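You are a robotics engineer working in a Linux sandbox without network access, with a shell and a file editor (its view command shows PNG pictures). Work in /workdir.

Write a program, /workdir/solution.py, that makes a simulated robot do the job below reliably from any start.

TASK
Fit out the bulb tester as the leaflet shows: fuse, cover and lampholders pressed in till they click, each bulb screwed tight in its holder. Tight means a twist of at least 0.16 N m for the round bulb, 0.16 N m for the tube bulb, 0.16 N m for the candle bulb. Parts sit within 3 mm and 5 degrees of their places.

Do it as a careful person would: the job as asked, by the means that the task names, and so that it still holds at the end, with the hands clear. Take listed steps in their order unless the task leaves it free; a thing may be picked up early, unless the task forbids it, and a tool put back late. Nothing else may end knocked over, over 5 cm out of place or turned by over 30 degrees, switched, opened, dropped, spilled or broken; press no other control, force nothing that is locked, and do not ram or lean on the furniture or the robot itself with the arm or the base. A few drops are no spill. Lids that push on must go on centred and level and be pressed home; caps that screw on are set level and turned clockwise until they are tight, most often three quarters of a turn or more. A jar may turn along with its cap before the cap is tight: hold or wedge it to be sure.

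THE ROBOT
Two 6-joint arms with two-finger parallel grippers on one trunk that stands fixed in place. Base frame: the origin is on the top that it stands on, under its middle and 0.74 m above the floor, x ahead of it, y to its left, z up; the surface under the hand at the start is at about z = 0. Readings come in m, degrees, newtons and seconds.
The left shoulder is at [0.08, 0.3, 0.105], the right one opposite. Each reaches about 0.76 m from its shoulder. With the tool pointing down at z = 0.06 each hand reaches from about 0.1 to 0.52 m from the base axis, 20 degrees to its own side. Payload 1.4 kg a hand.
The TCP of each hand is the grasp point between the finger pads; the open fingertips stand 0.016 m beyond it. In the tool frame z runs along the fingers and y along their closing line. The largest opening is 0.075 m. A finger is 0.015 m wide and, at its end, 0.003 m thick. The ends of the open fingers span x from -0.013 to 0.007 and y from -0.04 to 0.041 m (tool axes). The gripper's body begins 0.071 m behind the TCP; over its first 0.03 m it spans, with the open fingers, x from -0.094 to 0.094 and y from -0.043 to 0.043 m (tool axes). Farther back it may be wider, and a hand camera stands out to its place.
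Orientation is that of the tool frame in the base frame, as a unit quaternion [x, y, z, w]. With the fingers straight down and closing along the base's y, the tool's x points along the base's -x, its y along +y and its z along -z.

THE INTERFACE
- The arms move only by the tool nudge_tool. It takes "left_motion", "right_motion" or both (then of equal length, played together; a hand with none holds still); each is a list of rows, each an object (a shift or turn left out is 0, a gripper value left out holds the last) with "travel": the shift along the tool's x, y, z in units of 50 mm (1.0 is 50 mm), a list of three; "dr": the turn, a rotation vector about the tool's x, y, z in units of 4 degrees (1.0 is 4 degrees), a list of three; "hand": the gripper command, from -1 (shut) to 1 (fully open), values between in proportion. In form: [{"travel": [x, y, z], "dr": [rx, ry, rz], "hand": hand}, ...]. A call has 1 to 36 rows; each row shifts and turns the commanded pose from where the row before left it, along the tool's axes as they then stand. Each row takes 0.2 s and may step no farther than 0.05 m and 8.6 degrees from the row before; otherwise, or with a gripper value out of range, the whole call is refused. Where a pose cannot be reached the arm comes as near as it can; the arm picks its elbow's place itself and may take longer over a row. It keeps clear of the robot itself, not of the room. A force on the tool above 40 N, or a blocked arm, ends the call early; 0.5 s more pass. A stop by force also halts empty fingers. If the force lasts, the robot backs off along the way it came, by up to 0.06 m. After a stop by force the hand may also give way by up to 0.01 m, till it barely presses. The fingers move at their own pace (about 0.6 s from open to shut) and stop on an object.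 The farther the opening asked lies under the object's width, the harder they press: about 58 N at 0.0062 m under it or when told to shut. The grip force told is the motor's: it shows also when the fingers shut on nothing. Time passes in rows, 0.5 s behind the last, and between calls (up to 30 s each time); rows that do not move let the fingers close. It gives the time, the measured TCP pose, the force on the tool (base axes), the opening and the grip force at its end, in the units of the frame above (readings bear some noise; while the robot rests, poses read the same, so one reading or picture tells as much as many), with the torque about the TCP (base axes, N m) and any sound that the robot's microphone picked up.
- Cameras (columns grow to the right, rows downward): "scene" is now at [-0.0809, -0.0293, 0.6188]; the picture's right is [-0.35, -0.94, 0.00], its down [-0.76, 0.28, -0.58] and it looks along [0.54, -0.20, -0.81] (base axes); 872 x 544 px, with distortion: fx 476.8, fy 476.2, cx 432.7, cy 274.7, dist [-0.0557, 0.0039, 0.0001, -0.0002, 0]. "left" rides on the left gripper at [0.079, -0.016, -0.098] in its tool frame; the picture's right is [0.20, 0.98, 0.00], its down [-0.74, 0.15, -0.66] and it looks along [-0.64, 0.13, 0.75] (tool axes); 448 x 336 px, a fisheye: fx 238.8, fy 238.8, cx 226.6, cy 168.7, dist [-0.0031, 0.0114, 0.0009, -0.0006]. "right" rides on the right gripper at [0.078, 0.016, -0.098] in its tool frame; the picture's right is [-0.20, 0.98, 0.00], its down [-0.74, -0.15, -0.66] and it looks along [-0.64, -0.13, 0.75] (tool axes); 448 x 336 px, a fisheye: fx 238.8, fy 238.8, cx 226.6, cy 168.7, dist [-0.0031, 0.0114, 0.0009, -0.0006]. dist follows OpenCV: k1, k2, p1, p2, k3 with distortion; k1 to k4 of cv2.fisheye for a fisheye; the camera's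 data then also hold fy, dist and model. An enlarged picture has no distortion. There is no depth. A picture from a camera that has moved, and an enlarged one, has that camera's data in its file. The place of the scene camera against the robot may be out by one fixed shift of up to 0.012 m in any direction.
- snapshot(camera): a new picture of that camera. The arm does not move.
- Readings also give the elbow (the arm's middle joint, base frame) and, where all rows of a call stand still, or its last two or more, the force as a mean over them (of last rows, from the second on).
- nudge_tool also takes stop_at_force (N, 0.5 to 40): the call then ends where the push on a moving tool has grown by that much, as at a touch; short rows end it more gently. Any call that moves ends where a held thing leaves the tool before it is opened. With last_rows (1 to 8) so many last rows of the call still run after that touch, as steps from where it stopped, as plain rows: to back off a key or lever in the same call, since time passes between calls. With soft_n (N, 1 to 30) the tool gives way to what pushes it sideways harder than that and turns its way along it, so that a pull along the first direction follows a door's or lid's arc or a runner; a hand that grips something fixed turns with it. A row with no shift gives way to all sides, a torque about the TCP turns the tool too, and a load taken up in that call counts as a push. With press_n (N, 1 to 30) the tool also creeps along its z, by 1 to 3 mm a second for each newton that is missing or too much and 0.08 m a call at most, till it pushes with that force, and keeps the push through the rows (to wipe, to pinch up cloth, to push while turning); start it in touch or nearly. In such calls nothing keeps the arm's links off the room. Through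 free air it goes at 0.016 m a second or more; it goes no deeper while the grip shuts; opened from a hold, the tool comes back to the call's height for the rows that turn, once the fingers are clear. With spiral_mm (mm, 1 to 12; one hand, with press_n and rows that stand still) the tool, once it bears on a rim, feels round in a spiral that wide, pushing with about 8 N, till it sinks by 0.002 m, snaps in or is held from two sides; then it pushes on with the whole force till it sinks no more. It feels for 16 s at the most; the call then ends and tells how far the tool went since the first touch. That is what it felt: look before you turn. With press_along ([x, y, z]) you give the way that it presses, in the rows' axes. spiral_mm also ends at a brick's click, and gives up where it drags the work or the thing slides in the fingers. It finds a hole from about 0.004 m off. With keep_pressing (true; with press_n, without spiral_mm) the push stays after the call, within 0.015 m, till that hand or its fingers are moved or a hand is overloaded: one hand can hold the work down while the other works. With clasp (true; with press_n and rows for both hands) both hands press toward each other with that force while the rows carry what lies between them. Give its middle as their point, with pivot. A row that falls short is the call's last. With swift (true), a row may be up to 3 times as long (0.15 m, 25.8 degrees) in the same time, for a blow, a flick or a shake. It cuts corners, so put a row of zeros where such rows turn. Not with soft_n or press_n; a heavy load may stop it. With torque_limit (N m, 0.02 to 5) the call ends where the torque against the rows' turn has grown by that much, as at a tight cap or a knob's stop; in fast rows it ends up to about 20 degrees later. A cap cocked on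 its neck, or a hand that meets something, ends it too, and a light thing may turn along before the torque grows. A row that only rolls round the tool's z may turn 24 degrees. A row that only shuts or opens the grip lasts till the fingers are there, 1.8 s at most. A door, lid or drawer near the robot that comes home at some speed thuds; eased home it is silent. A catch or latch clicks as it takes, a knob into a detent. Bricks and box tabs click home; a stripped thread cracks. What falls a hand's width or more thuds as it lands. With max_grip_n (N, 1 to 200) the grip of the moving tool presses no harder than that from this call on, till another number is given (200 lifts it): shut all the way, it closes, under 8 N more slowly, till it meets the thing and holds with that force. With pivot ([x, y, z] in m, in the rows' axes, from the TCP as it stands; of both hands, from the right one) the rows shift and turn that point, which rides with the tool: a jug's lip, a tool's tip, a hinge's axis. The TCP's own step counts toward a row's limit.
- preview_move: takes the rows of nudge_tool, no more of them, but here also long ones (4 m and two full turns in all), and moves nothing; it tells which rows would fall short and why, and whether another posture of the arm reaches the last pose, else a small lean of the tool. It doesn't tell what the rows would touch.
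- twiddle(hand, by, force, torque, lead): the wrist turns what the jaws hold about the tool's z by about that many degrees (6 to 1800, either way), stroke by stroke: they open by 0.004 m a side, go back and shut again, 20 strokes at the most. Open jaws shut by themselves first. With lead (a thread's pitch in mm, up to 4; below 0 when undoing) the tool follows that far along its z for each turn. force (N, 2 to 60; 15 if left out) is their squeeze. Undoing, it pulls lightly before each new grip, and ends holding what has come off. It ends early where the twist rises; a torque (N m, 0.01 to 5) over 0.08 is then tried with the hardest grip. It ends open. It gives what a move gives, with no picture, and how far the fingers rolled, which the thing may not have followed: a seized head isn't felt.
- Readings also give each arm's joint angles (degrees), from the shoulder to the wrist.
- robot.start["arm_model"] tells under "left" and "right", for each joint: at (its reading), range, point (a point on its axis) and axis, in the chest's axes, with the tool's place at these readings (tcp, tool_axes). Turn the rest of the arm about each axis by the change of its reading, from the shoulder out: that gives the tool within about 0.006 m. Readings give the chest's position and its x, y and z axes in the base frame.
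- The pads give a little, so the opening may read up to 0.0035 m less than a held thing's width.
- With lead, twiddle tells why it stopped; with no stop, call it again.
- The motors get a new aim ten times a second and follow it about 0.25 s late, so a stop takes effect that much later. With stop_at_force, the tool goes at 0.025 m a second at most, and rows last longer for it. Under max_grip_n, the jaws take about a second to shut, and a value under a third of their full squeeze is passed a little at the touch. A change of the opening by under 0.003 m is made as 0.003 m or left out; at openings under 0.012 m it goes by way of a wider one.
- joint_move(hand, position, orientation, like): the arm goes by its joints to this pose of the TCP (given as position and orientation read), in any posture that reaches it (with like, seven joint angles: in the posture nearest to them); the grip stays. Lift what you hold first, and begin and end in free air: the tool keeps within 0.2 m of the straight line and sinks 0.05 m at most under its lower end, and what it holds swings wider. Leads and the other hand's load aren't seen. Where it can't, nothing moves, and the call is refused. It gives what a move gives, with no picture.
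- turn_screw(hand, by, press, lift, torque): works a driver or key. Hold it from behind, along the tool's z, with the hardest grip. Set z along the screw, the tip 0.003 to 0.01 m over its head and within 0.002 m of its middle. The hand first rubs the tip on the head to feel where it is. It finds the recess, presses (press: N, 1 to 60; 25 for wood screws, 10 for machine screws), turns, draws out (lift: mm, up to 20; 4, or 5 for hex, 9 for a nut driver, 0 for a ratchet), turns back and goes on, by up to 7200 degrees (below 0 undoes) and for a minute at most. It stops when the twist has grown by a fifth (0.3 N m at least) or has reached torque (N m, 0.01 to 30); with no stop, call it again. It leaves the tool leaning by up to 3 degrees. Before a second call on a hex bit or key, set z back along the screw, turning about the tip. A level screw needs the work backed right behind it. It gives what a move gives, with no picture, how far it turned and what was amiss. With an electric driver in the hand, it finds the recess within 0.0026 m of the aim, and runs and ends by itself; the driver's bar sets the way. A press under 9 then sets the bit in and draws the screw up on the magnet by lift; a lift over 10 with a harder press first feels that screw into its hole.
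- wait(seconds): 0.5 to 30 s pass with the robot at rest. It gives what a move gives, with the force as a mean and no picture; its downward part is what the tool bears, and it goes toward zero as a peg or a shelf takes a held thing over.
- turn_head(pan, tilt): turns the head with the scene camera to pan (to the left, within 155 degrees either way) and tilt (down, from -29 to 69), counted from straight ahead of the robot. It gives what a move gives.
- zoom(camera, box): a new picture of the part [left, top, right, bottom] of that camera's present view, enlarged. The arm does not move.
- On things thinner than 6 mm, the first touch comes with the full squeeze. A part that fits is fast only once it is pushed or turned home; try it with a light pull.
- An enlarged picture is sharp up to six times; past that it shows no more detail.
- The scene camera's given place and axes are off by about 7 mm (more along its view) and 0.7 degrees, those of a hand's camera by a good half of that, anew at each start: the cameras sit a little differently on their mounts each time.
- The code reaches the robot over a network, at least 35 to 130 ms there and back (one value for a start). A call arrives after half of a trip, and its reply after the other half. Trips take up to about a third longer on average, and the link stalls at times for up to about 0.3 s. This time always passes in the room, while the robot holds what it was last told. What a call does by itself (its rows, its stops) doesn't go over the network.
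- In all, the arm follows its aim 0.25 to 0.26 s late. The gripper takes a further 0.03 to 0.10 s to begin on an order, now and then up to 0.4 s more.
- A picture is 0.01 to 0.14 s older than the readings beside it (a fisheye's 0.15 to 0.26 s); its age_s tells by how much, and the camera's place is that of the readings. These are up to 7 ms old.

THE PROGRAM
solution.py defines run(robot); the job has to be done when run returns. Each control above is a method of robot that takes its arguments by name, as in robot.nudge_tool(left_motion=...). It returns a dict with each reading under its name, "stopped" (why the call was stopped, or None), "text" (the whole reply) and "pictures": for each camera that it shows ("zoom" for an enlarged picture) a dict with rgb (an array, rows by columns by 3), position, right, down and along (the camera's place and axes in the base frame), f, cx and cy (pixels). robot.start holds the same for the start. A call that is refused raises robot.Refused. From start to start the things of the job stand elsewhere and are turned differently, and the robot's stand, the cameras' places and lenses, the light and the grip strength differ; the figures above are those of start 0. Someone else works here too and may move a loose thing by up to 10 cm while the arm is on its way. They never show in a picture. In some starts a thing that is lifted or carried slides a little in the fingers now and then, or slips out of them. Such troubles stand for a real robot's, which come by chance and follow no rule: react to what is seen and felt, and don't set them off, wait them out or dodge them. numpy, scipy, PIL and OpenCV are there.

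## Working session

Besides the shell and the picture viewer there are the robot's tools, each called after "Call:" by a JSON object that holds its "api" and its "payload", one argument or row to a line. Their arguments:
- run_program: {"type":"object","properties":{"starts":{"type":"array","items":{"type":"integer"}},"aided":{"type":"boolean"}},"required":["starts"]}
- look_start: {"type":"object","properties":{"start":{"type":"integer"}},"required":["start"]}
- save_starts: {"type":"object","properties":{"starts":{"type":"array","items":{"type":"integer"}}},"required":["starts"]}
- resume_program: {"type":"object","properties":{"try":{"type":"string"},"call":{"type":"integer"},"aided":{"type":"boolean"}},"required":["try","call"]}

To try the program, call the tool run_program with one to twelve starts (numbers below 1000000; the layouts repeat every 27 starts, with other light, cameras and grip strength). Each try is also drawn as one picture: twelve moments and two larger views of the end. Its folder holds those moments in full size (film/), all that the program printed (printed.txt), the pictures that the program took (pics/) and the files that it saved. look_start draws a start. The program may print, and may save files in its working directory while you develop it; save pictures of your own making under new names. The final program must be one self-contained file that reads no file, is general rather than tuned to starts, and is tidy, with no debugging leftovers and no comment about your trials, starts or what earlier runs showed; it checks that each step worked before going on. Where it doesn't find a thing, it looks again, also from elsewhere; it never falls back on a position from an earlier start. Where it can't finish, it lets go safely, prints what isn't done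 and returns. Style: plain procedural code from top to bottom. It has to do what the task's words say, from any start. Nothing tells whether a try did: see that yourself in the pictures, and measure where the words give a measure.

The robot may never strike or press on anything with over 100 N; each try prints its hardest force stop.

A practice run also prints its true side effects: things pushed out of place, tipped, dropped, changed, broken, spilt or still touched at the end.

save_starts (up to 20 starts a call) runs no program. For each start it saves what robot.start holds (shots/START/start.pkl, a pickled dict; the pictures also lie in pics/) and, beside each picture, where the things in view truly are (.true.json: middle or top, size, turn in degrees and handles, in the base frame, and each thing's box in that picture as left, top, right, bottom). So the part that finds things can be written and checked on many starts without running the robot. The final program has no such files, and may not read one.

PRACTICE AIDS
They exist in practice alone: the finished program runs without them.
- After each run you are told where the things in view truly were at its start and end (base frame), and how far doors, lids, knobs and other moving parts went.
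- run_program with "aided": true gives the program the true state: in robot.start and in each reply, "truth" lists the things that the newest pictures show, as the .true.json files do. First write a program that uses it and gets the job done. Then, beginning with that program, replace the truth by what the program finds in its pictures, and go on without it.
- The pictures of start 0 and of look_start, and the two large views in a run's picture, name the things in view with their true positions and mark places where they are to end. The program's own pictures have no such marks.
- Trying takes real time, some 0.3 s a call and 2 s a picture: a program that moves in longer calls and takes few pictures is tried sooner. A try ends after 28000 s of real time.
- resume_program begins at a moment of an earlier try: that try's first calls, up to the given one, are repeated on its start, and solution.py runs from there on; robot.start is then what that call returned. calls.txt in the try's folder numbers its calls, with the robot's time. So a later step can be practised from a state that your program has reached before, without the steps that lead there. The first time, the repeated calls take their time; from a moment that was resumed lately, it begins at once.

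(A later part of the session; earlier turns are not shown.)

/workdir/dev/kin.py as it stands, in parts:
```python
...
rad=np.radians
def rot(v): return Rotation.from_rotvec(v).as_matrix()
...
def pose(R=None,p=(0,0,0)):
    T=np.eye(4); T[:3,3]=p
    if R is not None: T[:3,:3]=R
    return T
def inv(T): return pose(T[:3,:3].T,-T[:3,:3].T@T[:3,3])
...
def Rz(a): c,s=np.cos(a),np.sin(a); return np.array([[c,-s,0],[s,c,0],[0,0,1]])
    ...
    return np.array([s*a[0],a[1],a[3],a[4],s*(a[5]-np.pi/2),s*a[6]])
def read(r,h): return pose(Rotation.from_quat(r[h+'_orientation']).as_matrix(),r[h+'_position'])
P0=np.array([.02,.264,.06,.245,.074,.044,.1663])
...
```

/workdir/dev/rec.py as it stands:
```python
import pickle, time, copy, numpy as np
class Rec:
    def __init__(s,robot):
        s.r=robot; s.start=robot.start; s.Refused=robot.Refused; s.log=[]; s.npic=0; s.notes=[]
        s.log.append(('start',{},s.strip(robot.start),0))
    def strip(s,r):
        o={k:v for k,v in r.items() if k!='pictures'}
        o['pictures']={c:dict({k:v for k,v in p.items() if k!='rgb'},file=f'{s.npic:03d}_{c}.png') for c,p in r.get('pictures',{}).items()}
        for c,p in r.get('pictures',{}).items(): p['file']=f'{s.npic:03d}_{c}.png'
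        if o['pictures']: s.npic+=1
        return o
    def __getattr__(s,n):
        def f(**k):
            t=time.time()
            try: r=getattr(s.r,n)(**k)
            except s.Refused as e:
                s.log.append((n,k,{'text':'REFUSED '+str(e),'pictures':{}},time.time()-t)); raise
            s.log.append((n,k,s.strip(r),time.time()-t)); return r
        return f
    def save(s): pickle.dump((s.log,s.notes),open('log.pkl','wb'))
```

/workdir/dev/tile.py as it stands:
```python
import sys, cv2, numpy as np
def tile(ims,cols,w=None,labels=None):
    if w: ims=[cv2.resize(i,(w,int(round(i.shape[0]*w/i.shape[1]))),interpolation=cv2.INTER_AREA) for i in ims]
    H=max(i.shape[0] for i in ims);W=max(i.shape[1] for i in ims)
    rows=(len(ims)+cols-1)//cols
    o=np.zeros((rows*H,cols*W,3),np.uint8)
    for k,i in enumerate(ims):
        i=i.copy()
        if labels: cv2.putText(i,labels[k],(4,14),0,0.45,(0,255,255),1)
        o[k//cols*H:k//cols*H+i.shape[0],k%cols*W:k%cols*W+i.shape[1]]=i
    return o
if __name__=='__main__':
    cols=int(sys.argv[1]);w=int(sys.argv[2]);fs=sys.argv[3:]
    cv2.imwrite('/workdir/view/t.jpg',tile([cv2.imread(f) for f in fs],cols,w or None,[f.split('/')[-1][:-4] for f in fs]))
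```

View /workdir/view/t.jpg

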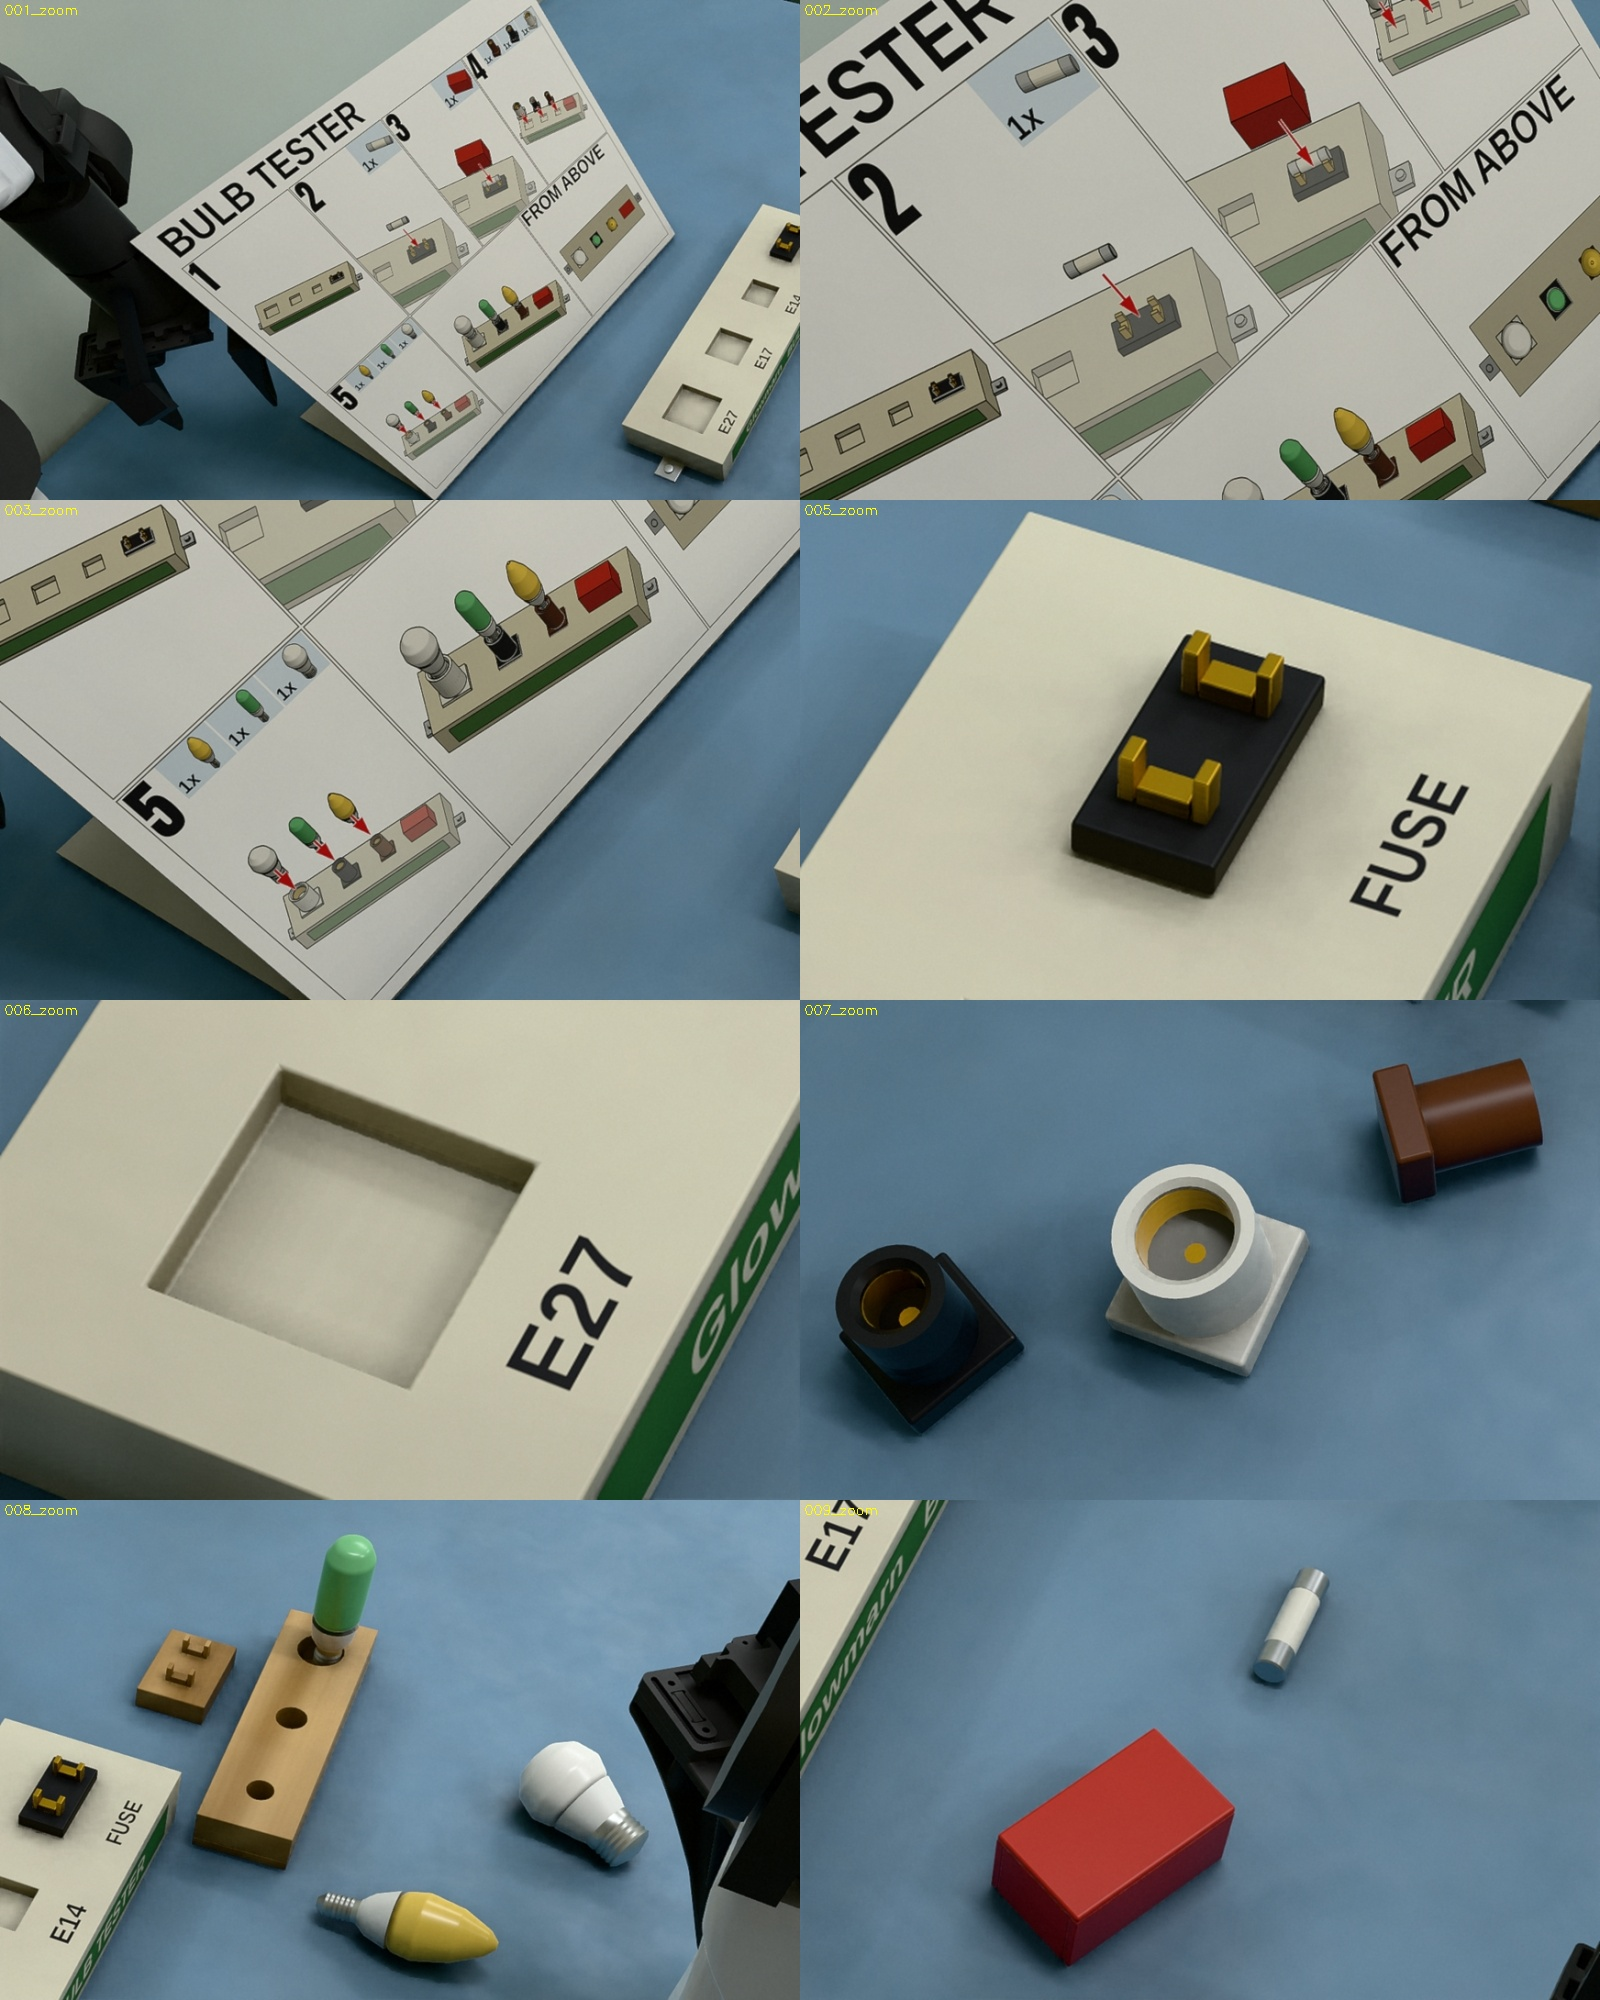

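```bash
cd /workdir; sed -i 's/{s.npic:03d}/{len(s.log):03d}/g' dev/rec.py; cd runs/006_start10/pics;  python3 /workdir/dev/tile.py 3 520 027_zoom.png 034_zoom.png 040_zoom.png 047_zoom.png 053_zoom.png 061_zoom.png 025_right.png 032_right.png 038_right.png
```

```text
(no output)
```

View /workdir/view/t.jpg

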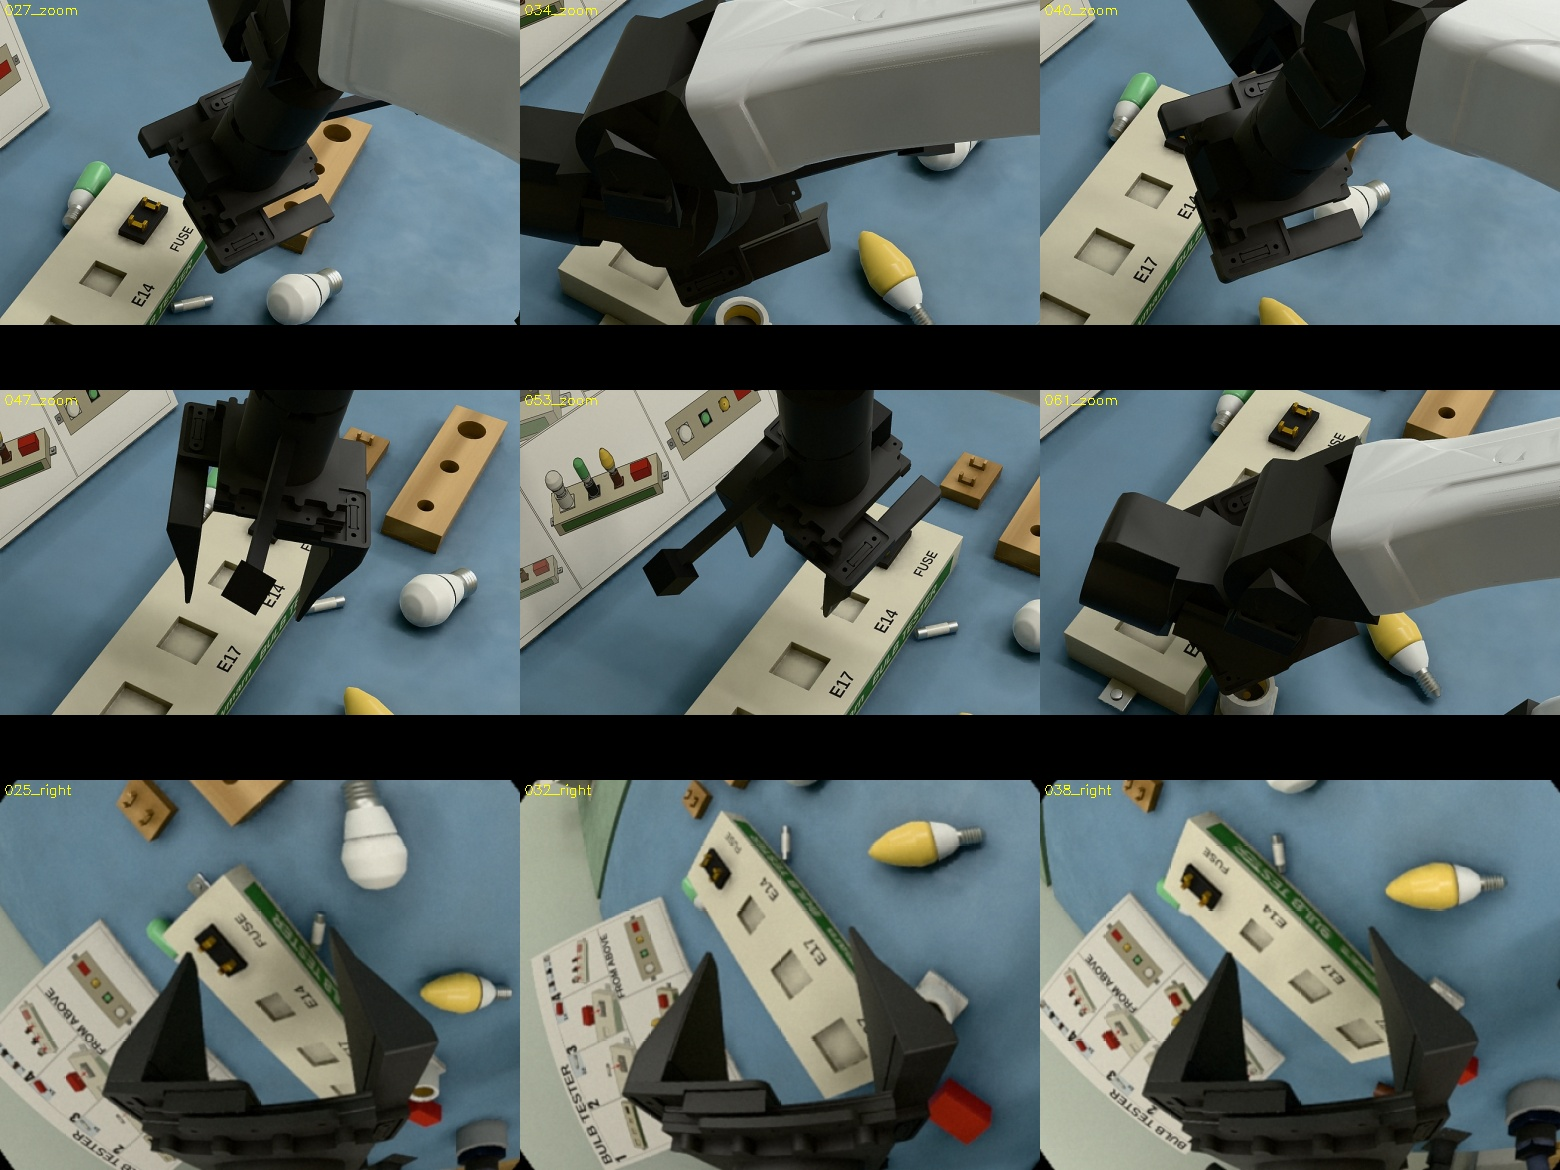

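```bash
cd /workdir; cat > dev/vis.py <<'E'
from kin import *
import pickle, json, os
np.set_printoptions(precision=2,suppress=True,linewidth=200)
def move(T,P): return P@T[:3,:3].T+T[:3,3]
def camera(p):
    U,_,V=np.linalg.svd(np.array([p['right'],p['down'],p['along']]).T)
    return dict(p,T=pose(U@V,p['position']))
def load(run):
    log,notes=pickle.load(open(run+'/log.pkl','rb'))
    for i,l in enumerate(log):
        for c,p in l[2]['pictures'].items(): p['path']=f'{run}/pics/{i:03d}_{c}.png'
    return log
def pic(p):
    if isinstance(p,str): p=dict(json.load(open(p[:-4]+'.json')),path=p)
    return camera(dict(p,rgb=cv2.imread(p['path'])[:,:,::-1].copy()))
def project(c,P):
    x,y,z=P[...,0],P[...,1],P[...,2];k=c.get('dist',np.zeros(5))
    if c.get('model')=='fisheye':
        r=np.hypot(x,y)+1e-12;t=np.arctan2(r,z);s=t*np.polyval([k[3],k[2],k[1],k[0],1],t*t)/r;u,v=x*s,y*s
    else:
        z=np.maximum(z,1e-3);x,y=x/z,y/z;q=x*x+y*y;s=1+q*(k[0]+q*k[1])
        u,v=x*s+2*k[2]*x*y+k[3]*(q+2*x*x),y*s+k[2]*(q+2*y*y)+2*k[3]*x*y
    return np.stack([c['cx']+c['f']*u,c['cy']+c.get('fy',c['f'])*v],-1)
def box(x,y,z0,z1,lx,ly): return np.array([[x,y,(z0+z1)/2],[lx/2,ly/2,(z1-z0)/2]])/1000
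def boxd(b,P):
    d=np.abs(P-b[0])-b[1]; return np.linalg.norm(np.maximum(d,0),axis=-1)+np.minimum(d.max(-1),0)
def dist(S,P):
    d=np.full(P.shape[:-1],9.)
    for b in S.get('boxes',[]): d=np.minimum(d,boxd(b,P))
    if 'profile' in S:
        z,r=S['profile'].T;rho=np.hypot(P[...,0],P[...,1])
        d=np.minimum(d,np.maximum(rho-np.interp(P[...,2],z,r),np.maximum(z[0]-P[...,2],P[...,2]-z[-1])))
    for x,z,r in S.get('bores',[]): d=np.maximum(d,np.minimum(r-np.hypot(P[...,0]-x,P[...,1]),P[...,2]-z))
    for b in S.get('pockets',[]): d=np.maximum(d,-boxd(b+[[0,0,.01],[0,0,.01]],P))
    return d
def edges(S,eye,step=.00211):
    P,D=[],[]
    def line(a,b):
        n=int(np.linalg.norm(b-a)/step)+1;t=(np.arange(n)+1)/(n+1);P.append(a+t[:,None]*(b-a));D.append(np.tile(b-a,(n,1)))
    for b in S.get('boxes',[])+S.get('pockets',[]):
        for k in range(3):
            for s in ((1,1),(1,-1),(-1,1),(-1,-1)):
                e=np.roll([1,*s],k);f=np.roll([-1,*s],k);line(b[0]+b[1]*f,b[0]+b[1]*e)
    for a,b in S.get('lines',[]): line(a,b)
    for x,z,r in S.get('rings',[]):
        a=np.linspace(0,2*np.pi,40,endpoint=False);P.append(np.c_[x+r*np.cos(a),r*np.sin(a),z+0*a]);D.append(np.c_[-np.sin(a),np.cos(a),0*a])
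    if 'profile' in S:
        pr=S['profile']
        for (z0,r0),(z1,r1) in zip(pr,pr[1:]):
            n=int(np.hypot(z1-z0,r1-r0)/step*1.5)+1;t=(np.arange(n)+.5)/n;z=z0+t*(z1-z0);r=r0+t*(r1-r0);k=(r1-r0)/(z1-z0+1e-9)
            c=(r+k*(eye[2]-z))/np.hypot(eye[0],eye[1]);r=np.where(abs(c)<1,r,0);z=np.where(abs(c)<1,z,pr[:,0].mean())
            for s in (1,-1):
                a=np.arctan2(eye[1],eye[0])+s*np.arccos(np.clip(c,-1,1))
                P.append(np.c_[r*np.cos(a),r*np.sin(a),z]);D.append(np.c_[k*np.cos(a),k*np.sin(a),1+0*a])
    D=np.vstack(D);return np.vstack(P),D/np.linalg.norm(D,axis=1)[:,None]
STEPS=np.geomspace(.0007,.15,26)
def visible(S,P,eye):
    d=eye-P;d/=np.linalg.norm(d,axis=1)[:,None]
    return dist(S,P[:,None]+d[:,None]*STEPS[:,None]).min(1)>-.0001
def sample(img,uv): return cv2.remap(img,uv[...,0].astype('f4'),uv[...,1].astype('f4'),cv2.INTER_LINEAR,borderMode=cv2.BORDER_REPLICATE)
def strength(c,uv,n,L):
    img=c['rgb'].astype('f4');s=np.arange(-L-1,L+2);t=n[:,::-1]*[1,-1]
    g=sum(sample(img,uv[:,None]+n[:,None]*s[:,None]+t[:,None]*o) for o in (-2,-1,0,1,2))/5
    return np.linalg.norm(g[:,2:]-g[:,:-2],axis=2)/np.sqrt(g[:,1:-1].mean(2)+10)
def nearest(g,L,sig):
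    m=g[:,1:-1];pk=(m>=g[:,:-2])&(m>g[:,2:])&(m>.8);s=np.arange(-L+1,L)
    w=pk*np.sqrt(m)*np.exp(-.5*(s/sig)**2);j=w.argmax(1);i=np.arange(len(j))
    a,b,c=g[i,j],g[i,j+1],g[i,j+2]
    return s[j]+.5*(a-c)/np.minimum(a-2*b+c,-1e-6)*pk[i,j],pk[i,j]*np.minimum(b/5,1)
def outline(c,T,S,mask=None):
    eye=inv(T)[:3,3];P,D=edges(S,eye);uv=project(c,move(T,P))
    if mask is not None: return uv[mask]
    t=project(c,move(T,P+D*1e-4))-uv;t/=np.linalg.norm(t,axis=1)[:,None]+1e-12
    H,W=c['rgb'].shape[:2];m=(uv>3).all(1)&(uv<[W-4,H-4]).all(1)&(move(T,P)[:,2]>.01)
    m[m]=visible(S,P[m],eye)
    if 'hide' in c: m[m]=c['hide'][uv[m,1].astype(int),uv[m,0].astype(int)]==0
    return uv[m],(t[:,::-1]*[1,-1])[m],m
def delta(x): return pose(rot(x[3:6]),x[:3])
def linear(fun,x,L):
    V=fun(x);O=[outline(*v) for v in V];J=[]
    for k in range(len(x)):
        y=x.copy();y[k]+=1e-6
        J.append(np.concatenate([((outline(*v,o[2])-o[0])*o[1]).sum(1) for v,o in zip(fun(y),O)])/1e-6)
    return np.array(J).T,np.vstack([strength(v[0],o[0],o[1],L) for v,o in zip(V,O) if len(o[0])])
def fit(fun,x,sig,sigs=(4,2,1.5,1,1),x0=None):
    x0=x.copy() if x0 is None else x0
    for s in sigs:
        L=int(2.5*s)+2;J,g=linear(fun,x,L);d,w0=nearest(g,L,s);dx=np.zeros(len(x))
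        for c in (s,s*.7,s*.5,s*.4):
            w=w0/(1+((d-J@dx)/c)**2)**2;H=J.T@(J*w[:,None])+np.diag(1/sig**2);dx=np.linalg.solve(H,J.T@(w*d)-(x-x0)/sig**2)
        x=x+dx
    r=d-J@dx;return x,((abs(r)<.8)&(w0>0)).mean(),np.median(abs(r[w0>0]))
def search(fun,x,sig,L,rng=np.random.default_rng(0)):
    J,g=linear(fun,x,L);k=rng.permutation(len(J))[:400];J,g=J[k],np.minimum(g[k],6).astype('f4');i=np.arange(len(J))
    X=rng.normal(size=(3000,len(x)))*sig;X[0]=0
    for b in (.16,.12,.08,.05,.03):
        G=cv2.GaussianBlur(cv2.dilate(g,np.ones((1,2*int(L*b/2)+1))),(0,1),L*b/2);G[:,[0,-1]]=0
        sc=G[i,np.clip(np.rint(X@J.T).astype(int)+L,0,2*L)].mean(1)-.01*((X/sig)**2).sum(1);E=X[np.argsort(-sc)[:40]]
        X=np.vstack([E,E[rng.integers(40,size=1000)]+.5*(E[rng.integers(40,size=1000)]-E[rng.integers(40,size=1000)])])
    return x+E[0]
def draw(c,T,S,im=None,k=1,col=(0,0,255)):
    if im is None: im=cv2.resize(c['rgb'][:,:,::-1],None,fx=k,fy=k,interpolation=cv2.INTER_CUBIC)
    for u in outline(c,T,S)[0]: cv2.circle(im,tuple((((u+.5)*k-.5)*16).astype(int)),16,col,-1,cv2.LINE_AA,4)
    return im
TN='L W H x1 x2 x3 p1 p2 p3 d xf lf wf hf cx cy cl cw ch gl gz0 gz1 y1 yf'.split()
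TG=np.array([340,110,30,-129,-40,40,45.3,38.3,32.3,10,121,51,27,6,14,7,7,3,12,290,6,25,0,0.])
def tester(g):
    L,W,H,x1,x2,x3,p1,p2,p3,d,xf,lf,wf,hf,cx,cy,cl,cw,ch,gl,gz0,gz1,y1,yf=g
    return dict(boxes=[box(0,0,0,H,L,W),box(xf,yf,H,H+hf,lf,wf)]+[box(xf+a*cx,yf+b*cy,H+hf-1,H+hf+ch,cl,cw) for a in (1,-1) for b in (1,-1)],
        pockets=[box(x,y1,H-d,H,p,p) for x,p in ((x1,p1),(x2,p2),(x3,p3))],
        lines=[np.array([[-gl/2,-W/2,z],[gl/2,-W/2,z]])/1000 for z in (gz0,gz1)]+[np.array([[s*gl/2,-W/2,gz0],[s*gl/2,-W/2,gz1]])/1000 for s in (1,-1)])
E
cat > dev/g1.py <<'E'
from vis import *
from tile import tile
C=[pic(f'../runs/006_start10/pics/00{i}_zoom.png') for i in (4,5,6,7)]
T0=pose(Rz(rad(-44.1)),[.395,-.196,0])
f=lambda x:[(c,inv(c['T'])@T0@delta(x),tester(TG+(x[6:]*1000 if len(x)>6 else 0))) for c in C]
sig=np.r_[[.01]*3,[.02]*3];x=search(f,np.zeros(6),sig*.5,40);x,a,b=fit(f,x,sig,(8,5,3));print(x*1000,a,b)
x,a,b=fit(f,np.r_[x,TG*0],np.r_[sig,1e-7,[.002]*(len(TG)-1)],(10,8,6,5,3,2,2,1.5));print(x[:6]*1000,a,b);g=TG+x[6:]*1000;print(dict(zip(TN,g.round(2).tolist())))
np.save('tg.npy',g);print(T0@delta(x)*1000)
cv2.imwrite('../view/t.jpg',tile([draw(*v) for v in f(x)],2,800))
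E
cd dev; time python3 g1.py
```

```text
[-10.65  -6.47  13.32  -8.53   2.3  -24.83] 0.5948275862068966 0.42253438863173975
[-10.46  -7.18  19.5   -2.62   1.74 -25.27] 0.8514007308160779 0.12078263889466376
{'L': 340.0, 'W': 111.62, 'H': 23.64, 'x1': -131.49, 'x2': -40.1, 'x3': 39.87, 'p1': 45.45, 'p2': 38.33, 'p3': 32.31, 'd': 8.25, 'xf': 120.49, 'lf': 50.14, 'wf': 26.41, 'hf': 6.57, 'cx': 13.94, 'cy': 6.94, 'cl': 5.86, 'cw': 2.96, 'ch': 9.49, 'gl': 288.46, 'gz0': 5.03, 'gz1': 23.63, 'y1': 0.99, 'yf': 1.24}
[[ 700.31  713.83    3.08  382.49]
 [-713.83  700.31    0.64 -193.88]
 [  -1.7    -2.64 1000.     19.5 ]
 [   0.      0.      0.   1000.  ]]
real	0m5.155s
user	0m6.156s
sys	0m0.092s
```

View /workdir/view/t.jpg

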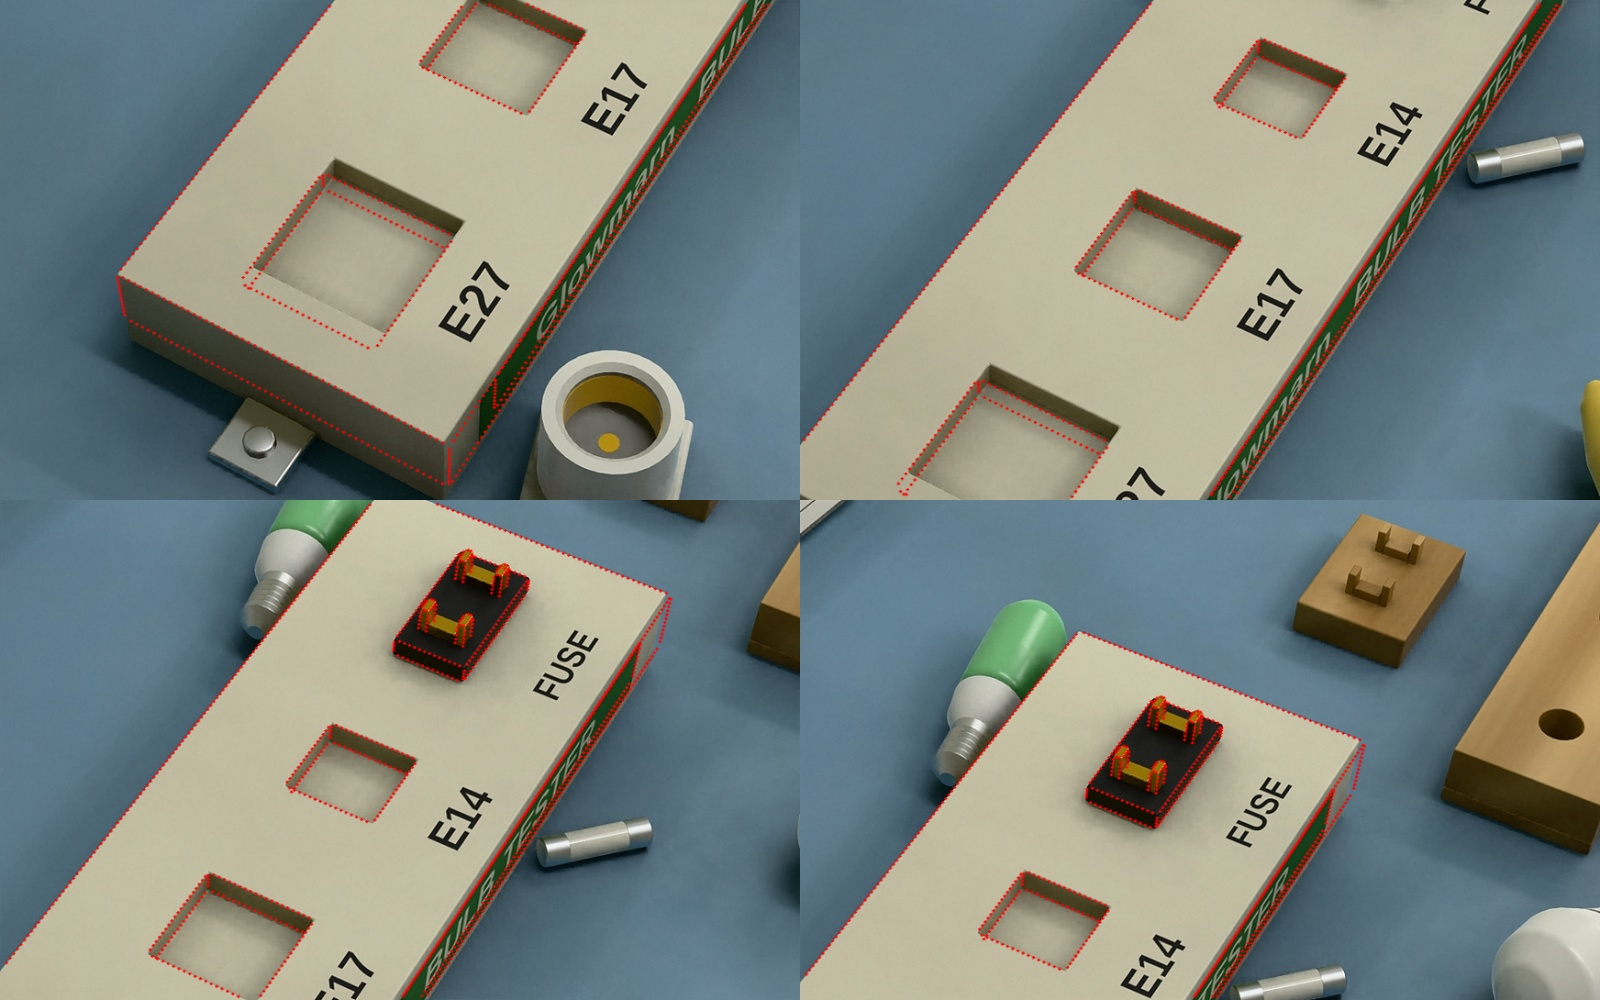

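```bash
cd /workdir/dev; sed -i 's/^TG=.*/TG=np.array([340,110,34,-125,-40,40,45.4,38.4,32.4,8,120.5,50,26,6.5,14,7,6,3,9.5,300,5,29,0,0.])/' vis.py; sed -i 's/T0=pose(Rz(rad(-44.1)),\[.395,-.196,0\])/T0=pose(Rz(rad(-45.5)),[.3832,-.1932,0.009])/; s/x=search(f,np.zeros(6),sig\*.5,40)/x=np.zeros(6)/; s/(10,8,6,5,3,2,2,1.5)/(4,4,3,2,2,1.5)/; s/(8,5,3)/(3,2)/' g1.py; python3 g1.py
cat > g2.py <<'E'
from vis import *
from tile import tile
log=load('../runs/006_start10')
g=np.load('tg.npy');S=tester(g)
T0=pose(Rz(rad(-45)),[.389,-.198,0])
idx=[i for i,l in enumerate(log) if l[0]=='snapshot' and l[1]['camera']=='right']
def hide(c):
    m=(cv2.GaussianBlur(c['rgb'],(0,0),1).max(2)<75).astype('u1');return m
F=[pic(log[i][2]['pictures']['right']) for i in idx];Z=[pic(log[i+1][2]['pictures']['zoom']) for i in idx]
for A in (F,Z):
    m=cv2.dilate((np.mean([hide(c) for c in A],0)>.6).astype('u1'),np.ones((7,7)))
    for c in A:c['hide']=m
out=[];ims=[];X=np.eye(4)
for i,a,z in zip(idx,F,Z):
    M=pose(None,[0,0,0])
    f=lambda x,cs=[a]:[(c,inv(a['T']@delta(x))@T0,S) for c in cs]
    sig=np.r_[[.005]*3,[.04]*3];x=search(f,np.zeros(6),sig,40);x=search(f,x,sig*.5,16);x,_,_=fit(f,x,sig,(3,2,1.5))
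    x,p,b=fit(lambda x:f(x,[a,z]),x,sig,(2,1.5,1,1));print(i,x[:3]*1000,np.degrees(x[3:]),'%.2f %.2f'%(p,b))
    out.append((i,a['T']@delta(x),p));ims.append(draw(*f(x)[0]))
pickle.dump(out,open('g2.pkl','wb'))
cv2.imwrite('../view/t.jpg',tile(ims[:12],4,400))
E
time python3 g2.py
```

```text
[ -0.9   -0.7    1.08 -12.9    3.36  -0.12] 0.7673371359951966 0.2838926682124117
[-0.16 -0.09  3.21 -2.77  2.13 -0.71] 0.9186501958421212 0.1093053142756282
{'L': 340.0, 'W': 109.62, 'H': 31.11, 'x1': -125.13, 'x2': -40.13, 'x3': 39.86, 'p1': 45.32, 'p2': 38.32, 'p3': 32.31, 'd': 8.32, 'xf': 120.47, 'lf': 50.14, 'wf': 26.39, 'hf': 6.58, 'cx': 13.94, 'cy': 6.94, 'cl': 5.85, 'cw': 2.96, 'ch': 9.48, 'gl': 298.57, 'gz0': 0.04, 'gz1': 23.92, 'y1': 0.02, 'yf': 0.26}
[[ 700.4   713.74    3.47  383.02]
 [-713.75  700.4     0.43 -193.15]
 [  -2.13   -2.78  999.99   12.21]
 [   0.      0.      0.   1000.  ]][ WARN:0@0.163] global loadsave.cpp:275 findDecoder imread_('../runs/006_start10/pics/023_right.png'): can't open/read file: check file path/integrity
Traceback (most recent call last):
  File "/workdir/dev/g2.py", line 9, in <module>
    F=[pic(log[i][2]['pictures']['right']) for i in idx];Z=[pic(log[i+1][2]['pictures']['zoom']) for i in idx]
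       ~~~^^^^^^^^^^^^^^^^^^^^^^^^^^^^^^^^
  File "/workdir/dev/vis.py", line 15, in pic
    return camera(dict(p,rgb=cv2.imread(p['path'])[:,:,::-1].copy()))
                             ~~~~~~~~~~~~~~~~~~~~~^^^^^^^^^^
TypeError: 'NoneType' object is not subscriptable

real	0m0.307s
user	0m0.470s
sys	0m0.020s
```

View /workdir/view/t.jpg

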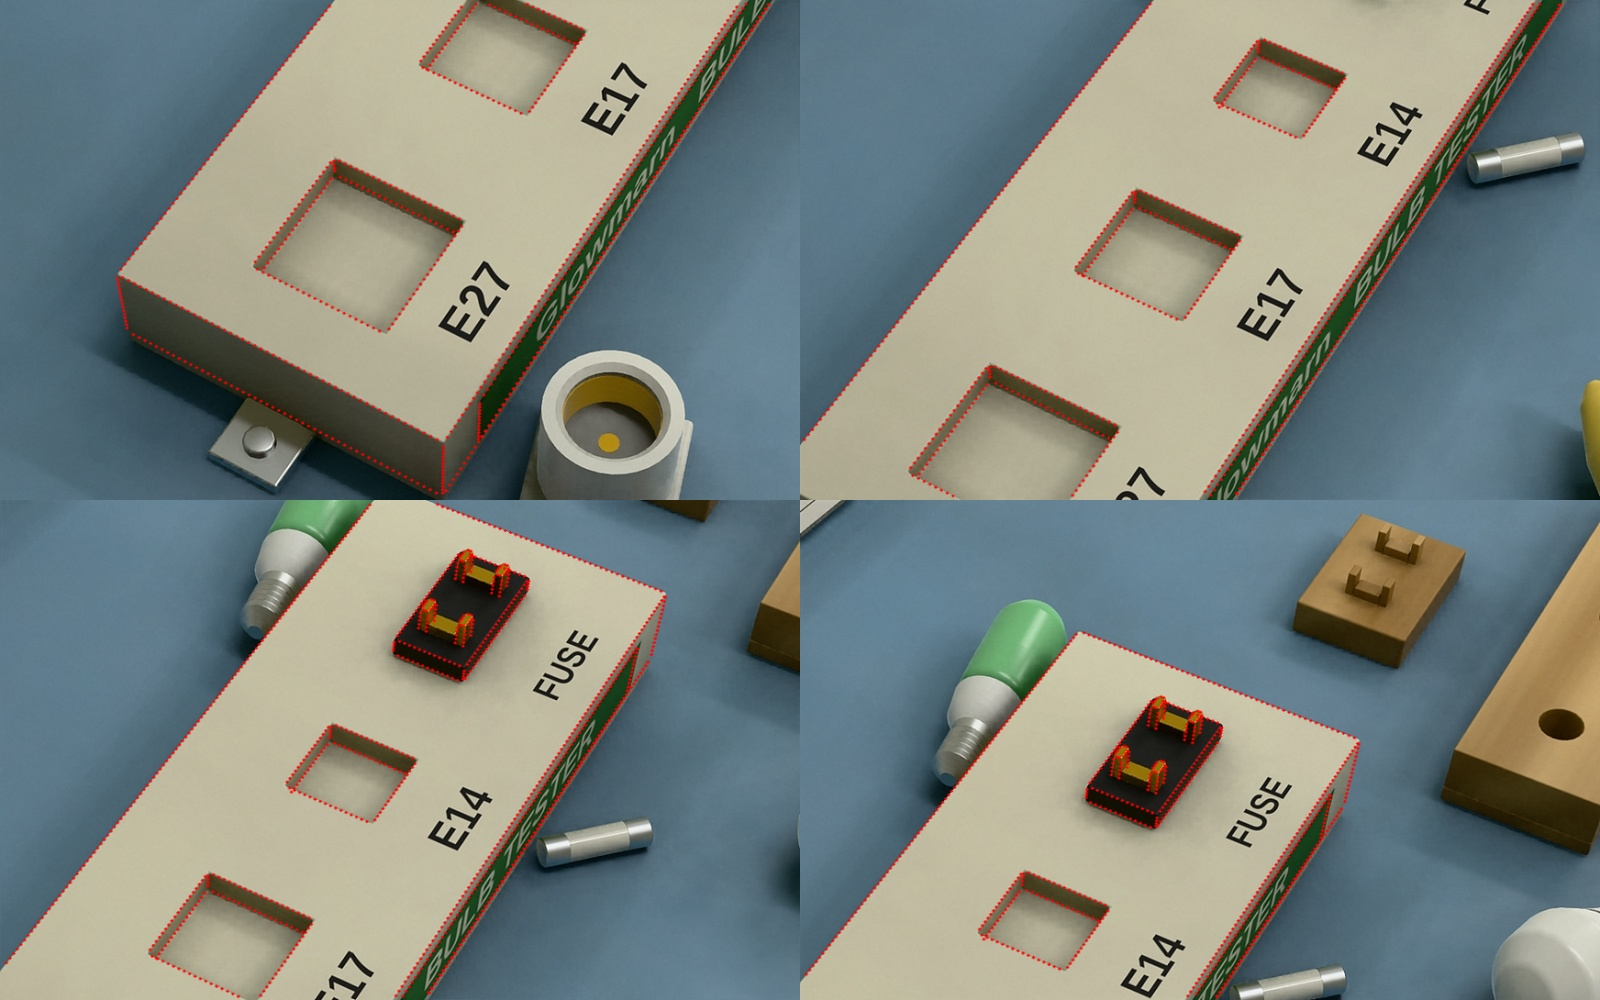

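```bash
cd /workdir/dev; sed -n '1,4p;17,30p' ../runs/006_start10/calls.txt | tr '\n' ';'; python3 -c "
from vis import *
log=load('../runs/006_start10')
print([(i,l[0]) for i,l in enumerate(log[:30])]); print(len(log))
import collections
d=collections.defaultdict(list)
for l in log: d[l[0]+str(l[1].get('camera',''))].append(l[3])
print({k:(len(v),np.mean(v).round(2)) for k,v in d.items()})
"; ls ../runs/006_start10/pics | tail -3
```

```text
1 6.2 s nudge_tool;2 6.2 s snapshot;3 6.3 s zoom;4 6.4 s zoom;17 7.4 s zoom;18 7.5 s zoom;19 7.5 s zoom;20 15.3 s nudge_tool;21 17.7 s nudge_tool;22 18.8 s wait;23 18.8 s snapshot;24 18.9 s zoom;25 19.0 s zoom;26 26.7 s nudge_tool;27 28.2 s nudge_tool;28 29.3 s wait;29 29.3 s snapshot;30 29.4 s zoom;[(0, 'start'), (1, 'nudge_tool'), (2, 'snapshot'), (3, 'zoom'), (4, 'zoom'), (5, 'zoom'), (6, 'zoom'), (7, 'zoom'), (8, 'zoom'), (9, 'zoom'), (10, 'zoom'), (11, 'zoom'), (12, 'zoom'), (13, 'zoom'), (14, 'zoom'), (15, 'zoom'), (16, 'zoom'), (17, 'zoom'), (18, 'zoom'), (19, 'zoom'), (20, 'nudge_tool'), (21, 'nudge_tool'), (22, 'wait'), (23, 'snapshot'), (24, 'zoom'), (25, 'zoom'), (26, 'nudge_tool'), (27, 'nudge_tool'), (28, 'wait'), (29, 'snapshot')]
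230
{'start': (1, np.float64(0.0)), 'nudge_tool': (51, np.float64(2.76)), 'snapshotscene': (1, np.float64(1.01)), 'zoomscene': (57, np.float64(0.55)), 'wait': (40, np.float64(0.63)), 'snapshotright': (40, np.float64(0.49)), 'zoomright': (40, np.float64(0.37))}
257_zoom.png
258_zoom.json
258_zoom.png
```

```bash
cd /workdir/dev; python3 - <<'E'
s=open('vis.py').read()
a=s.index('    for i,l in enumerate(log):');b=s.index('    return log')
s=s[:a]+"""    nums=iter(sorted({int(f.split('_')[0]) for f in os.listdir(run+'/pics')}))
    for l in log:
        if l[2]['pictures']:
            n=next(nums)
            for c,p in l[2]['pictures'].items(): p['path']=f'{run}/pics/{n:03d}_{c}.png'
"""+s[b:]
open('vis.py','w').write(s)
E
time python3 g2.py
```

```text
23 [ 12.85  -2.64 -24.08] [ 3.21 -4.39  2.58] 0.80 0.26
29 [ 16.8   -8.24 -10.03] [-0.71 -6.69  2.52] 0.80 0.25
34 [ 12.55  -3.54 -21.56] [ 1.89 -5.41  1.74] 0.77 0.27
40 [38.31 22.76  2.54] [ 0.04 -9.58 -1.98] 0.68 0.39
45 [10.34  1.77  5.52] [-3.03 -1.64  5.62] 0.83 0.23
51 [ 17.8   -8.51 -15.85] [ 0.17 -6.5   2.51] 0.76 0.32
56 [ 13.32  -5.8  -15.26] [ 0.85 -6.41  1.89] 0.74 0.38
61 [  4.58   1.72 -20.27] [ 4.07 -2.71  3.24] 0.57 0.47
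67 [18.63  6.16  2.01] [-1.51 -0.41  5.8 ] 0.70 0.33
72 [12.97  8.    1.73] [-2.26 -0.44  4.78] 0.83 0.24
77 [11.91  5.59  4.39] [-3.08 -0.91  4.82] 0.77 0.32
82 [18.92  4.76  2.57] [-3.08 -0.8   4.4 ] 0.73 0.41
88 [  7.23  -9.13 -12.05] [-1.17 -6.5   1.96] 0.67 0.35
94 [22.17 -1.68 -0.31] [-5.19 -3.21  2.12] 0.81 0.22
99 [15.92  1.9   4.28] [-3.37 -1.18  5.03] 0.81 0.20
104 [ 6.95 -2.39  5.4 ] [-4.14 -3.3   3.69] 0.83 0.29
109 [16.65  4.45  1.74] [-2.83 -0.72  4.83] 0.77 0.35
114 [ 3.49 -4.29 -0.72] [-2.89 -5.48  2.25] 0.73 0.27
119 [  4.45  -6.62 -11.3 ] [-0.74 -5.97  1.6 ] 0.75 0.35
124 [11.17 -9.06 -1.7 ] [-2.05 -6.63  2.68] 0.76 0.24
129 [13.75  1.57  3.25] [-1.83 -1.41  6.57] 0.71 0.35
134 [18.19  7.31  2.31] [-2.51 -0.86  4.24] 0.81 0.31
139 [16.44  3.86  3.55] [-1.67 -0.54  6.15] 0.73 0.23
145 [ 14.33 -10.22  -6.48] [-2.34 -6.05  2.77] 0.80 0.26
150 [ 13.3  -12.53 -16.32] [-1.25 -6.39  2.65] 0.69 0.36
156 [ 3.77 -5.01 -9.49] [-0.77 -5.91  1.52] 0.74 0.37
161 [  4.36  -2.94 -22.  ] [ 1.76 -5.05  1.32] 0.73 0.26
166 [ 4.23 -2.35  3.21] [-3.69 -3.9   3.5 ] 0.72 0.32
172 [  8.92 -13.02 -14.91] [-2.29 -5.91  2.59] 0.69 0.32
177 [  5.97  -8.11 -14.86] [-0.29 -6.01  1.49] 0.71 0.44
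182 [ 10.31  -6.78 -16.46] [ 1.59 -5.74  1.84] 0.80 0.23
187 [8.21 2.06 3.95] [-4.14 -3.16  2.67] 0.84 0.27
192 [ 9.66 -0.65  6.9 ] [-3.62 -2.07  5.13] 0.83 0.23
197 [12.54 -7.83 -8.06] [-0.3  -6.84  2.21] 0.79 0.26
202 [ 6.42 -6.57 -6.45] [-1.46 -6.01  1.73] 0.79 0.24
207 [  0.46  -4.4  -16.67] [-0.35 -4.97  1.41] 0.80 0.32
212 [  1.87  -9.8  -11.24] [-2.09 -5.63  1.85] 0.68 0.34
217 [ 5.45 -4.55 -8.09] [-1.05 -6.28  1.4 ] 0.77 0.29
222 [  7.67  -7.37 -13.48] [ 0.11 -5.92  1.67] 0.84 0.22
227 [  9.66  -3.96 -19.68] [ 2.42 -4.91  2.11] 0.78 0.23
real	0m36.009s
user	0m44.288s
sys	0m0.595s
```

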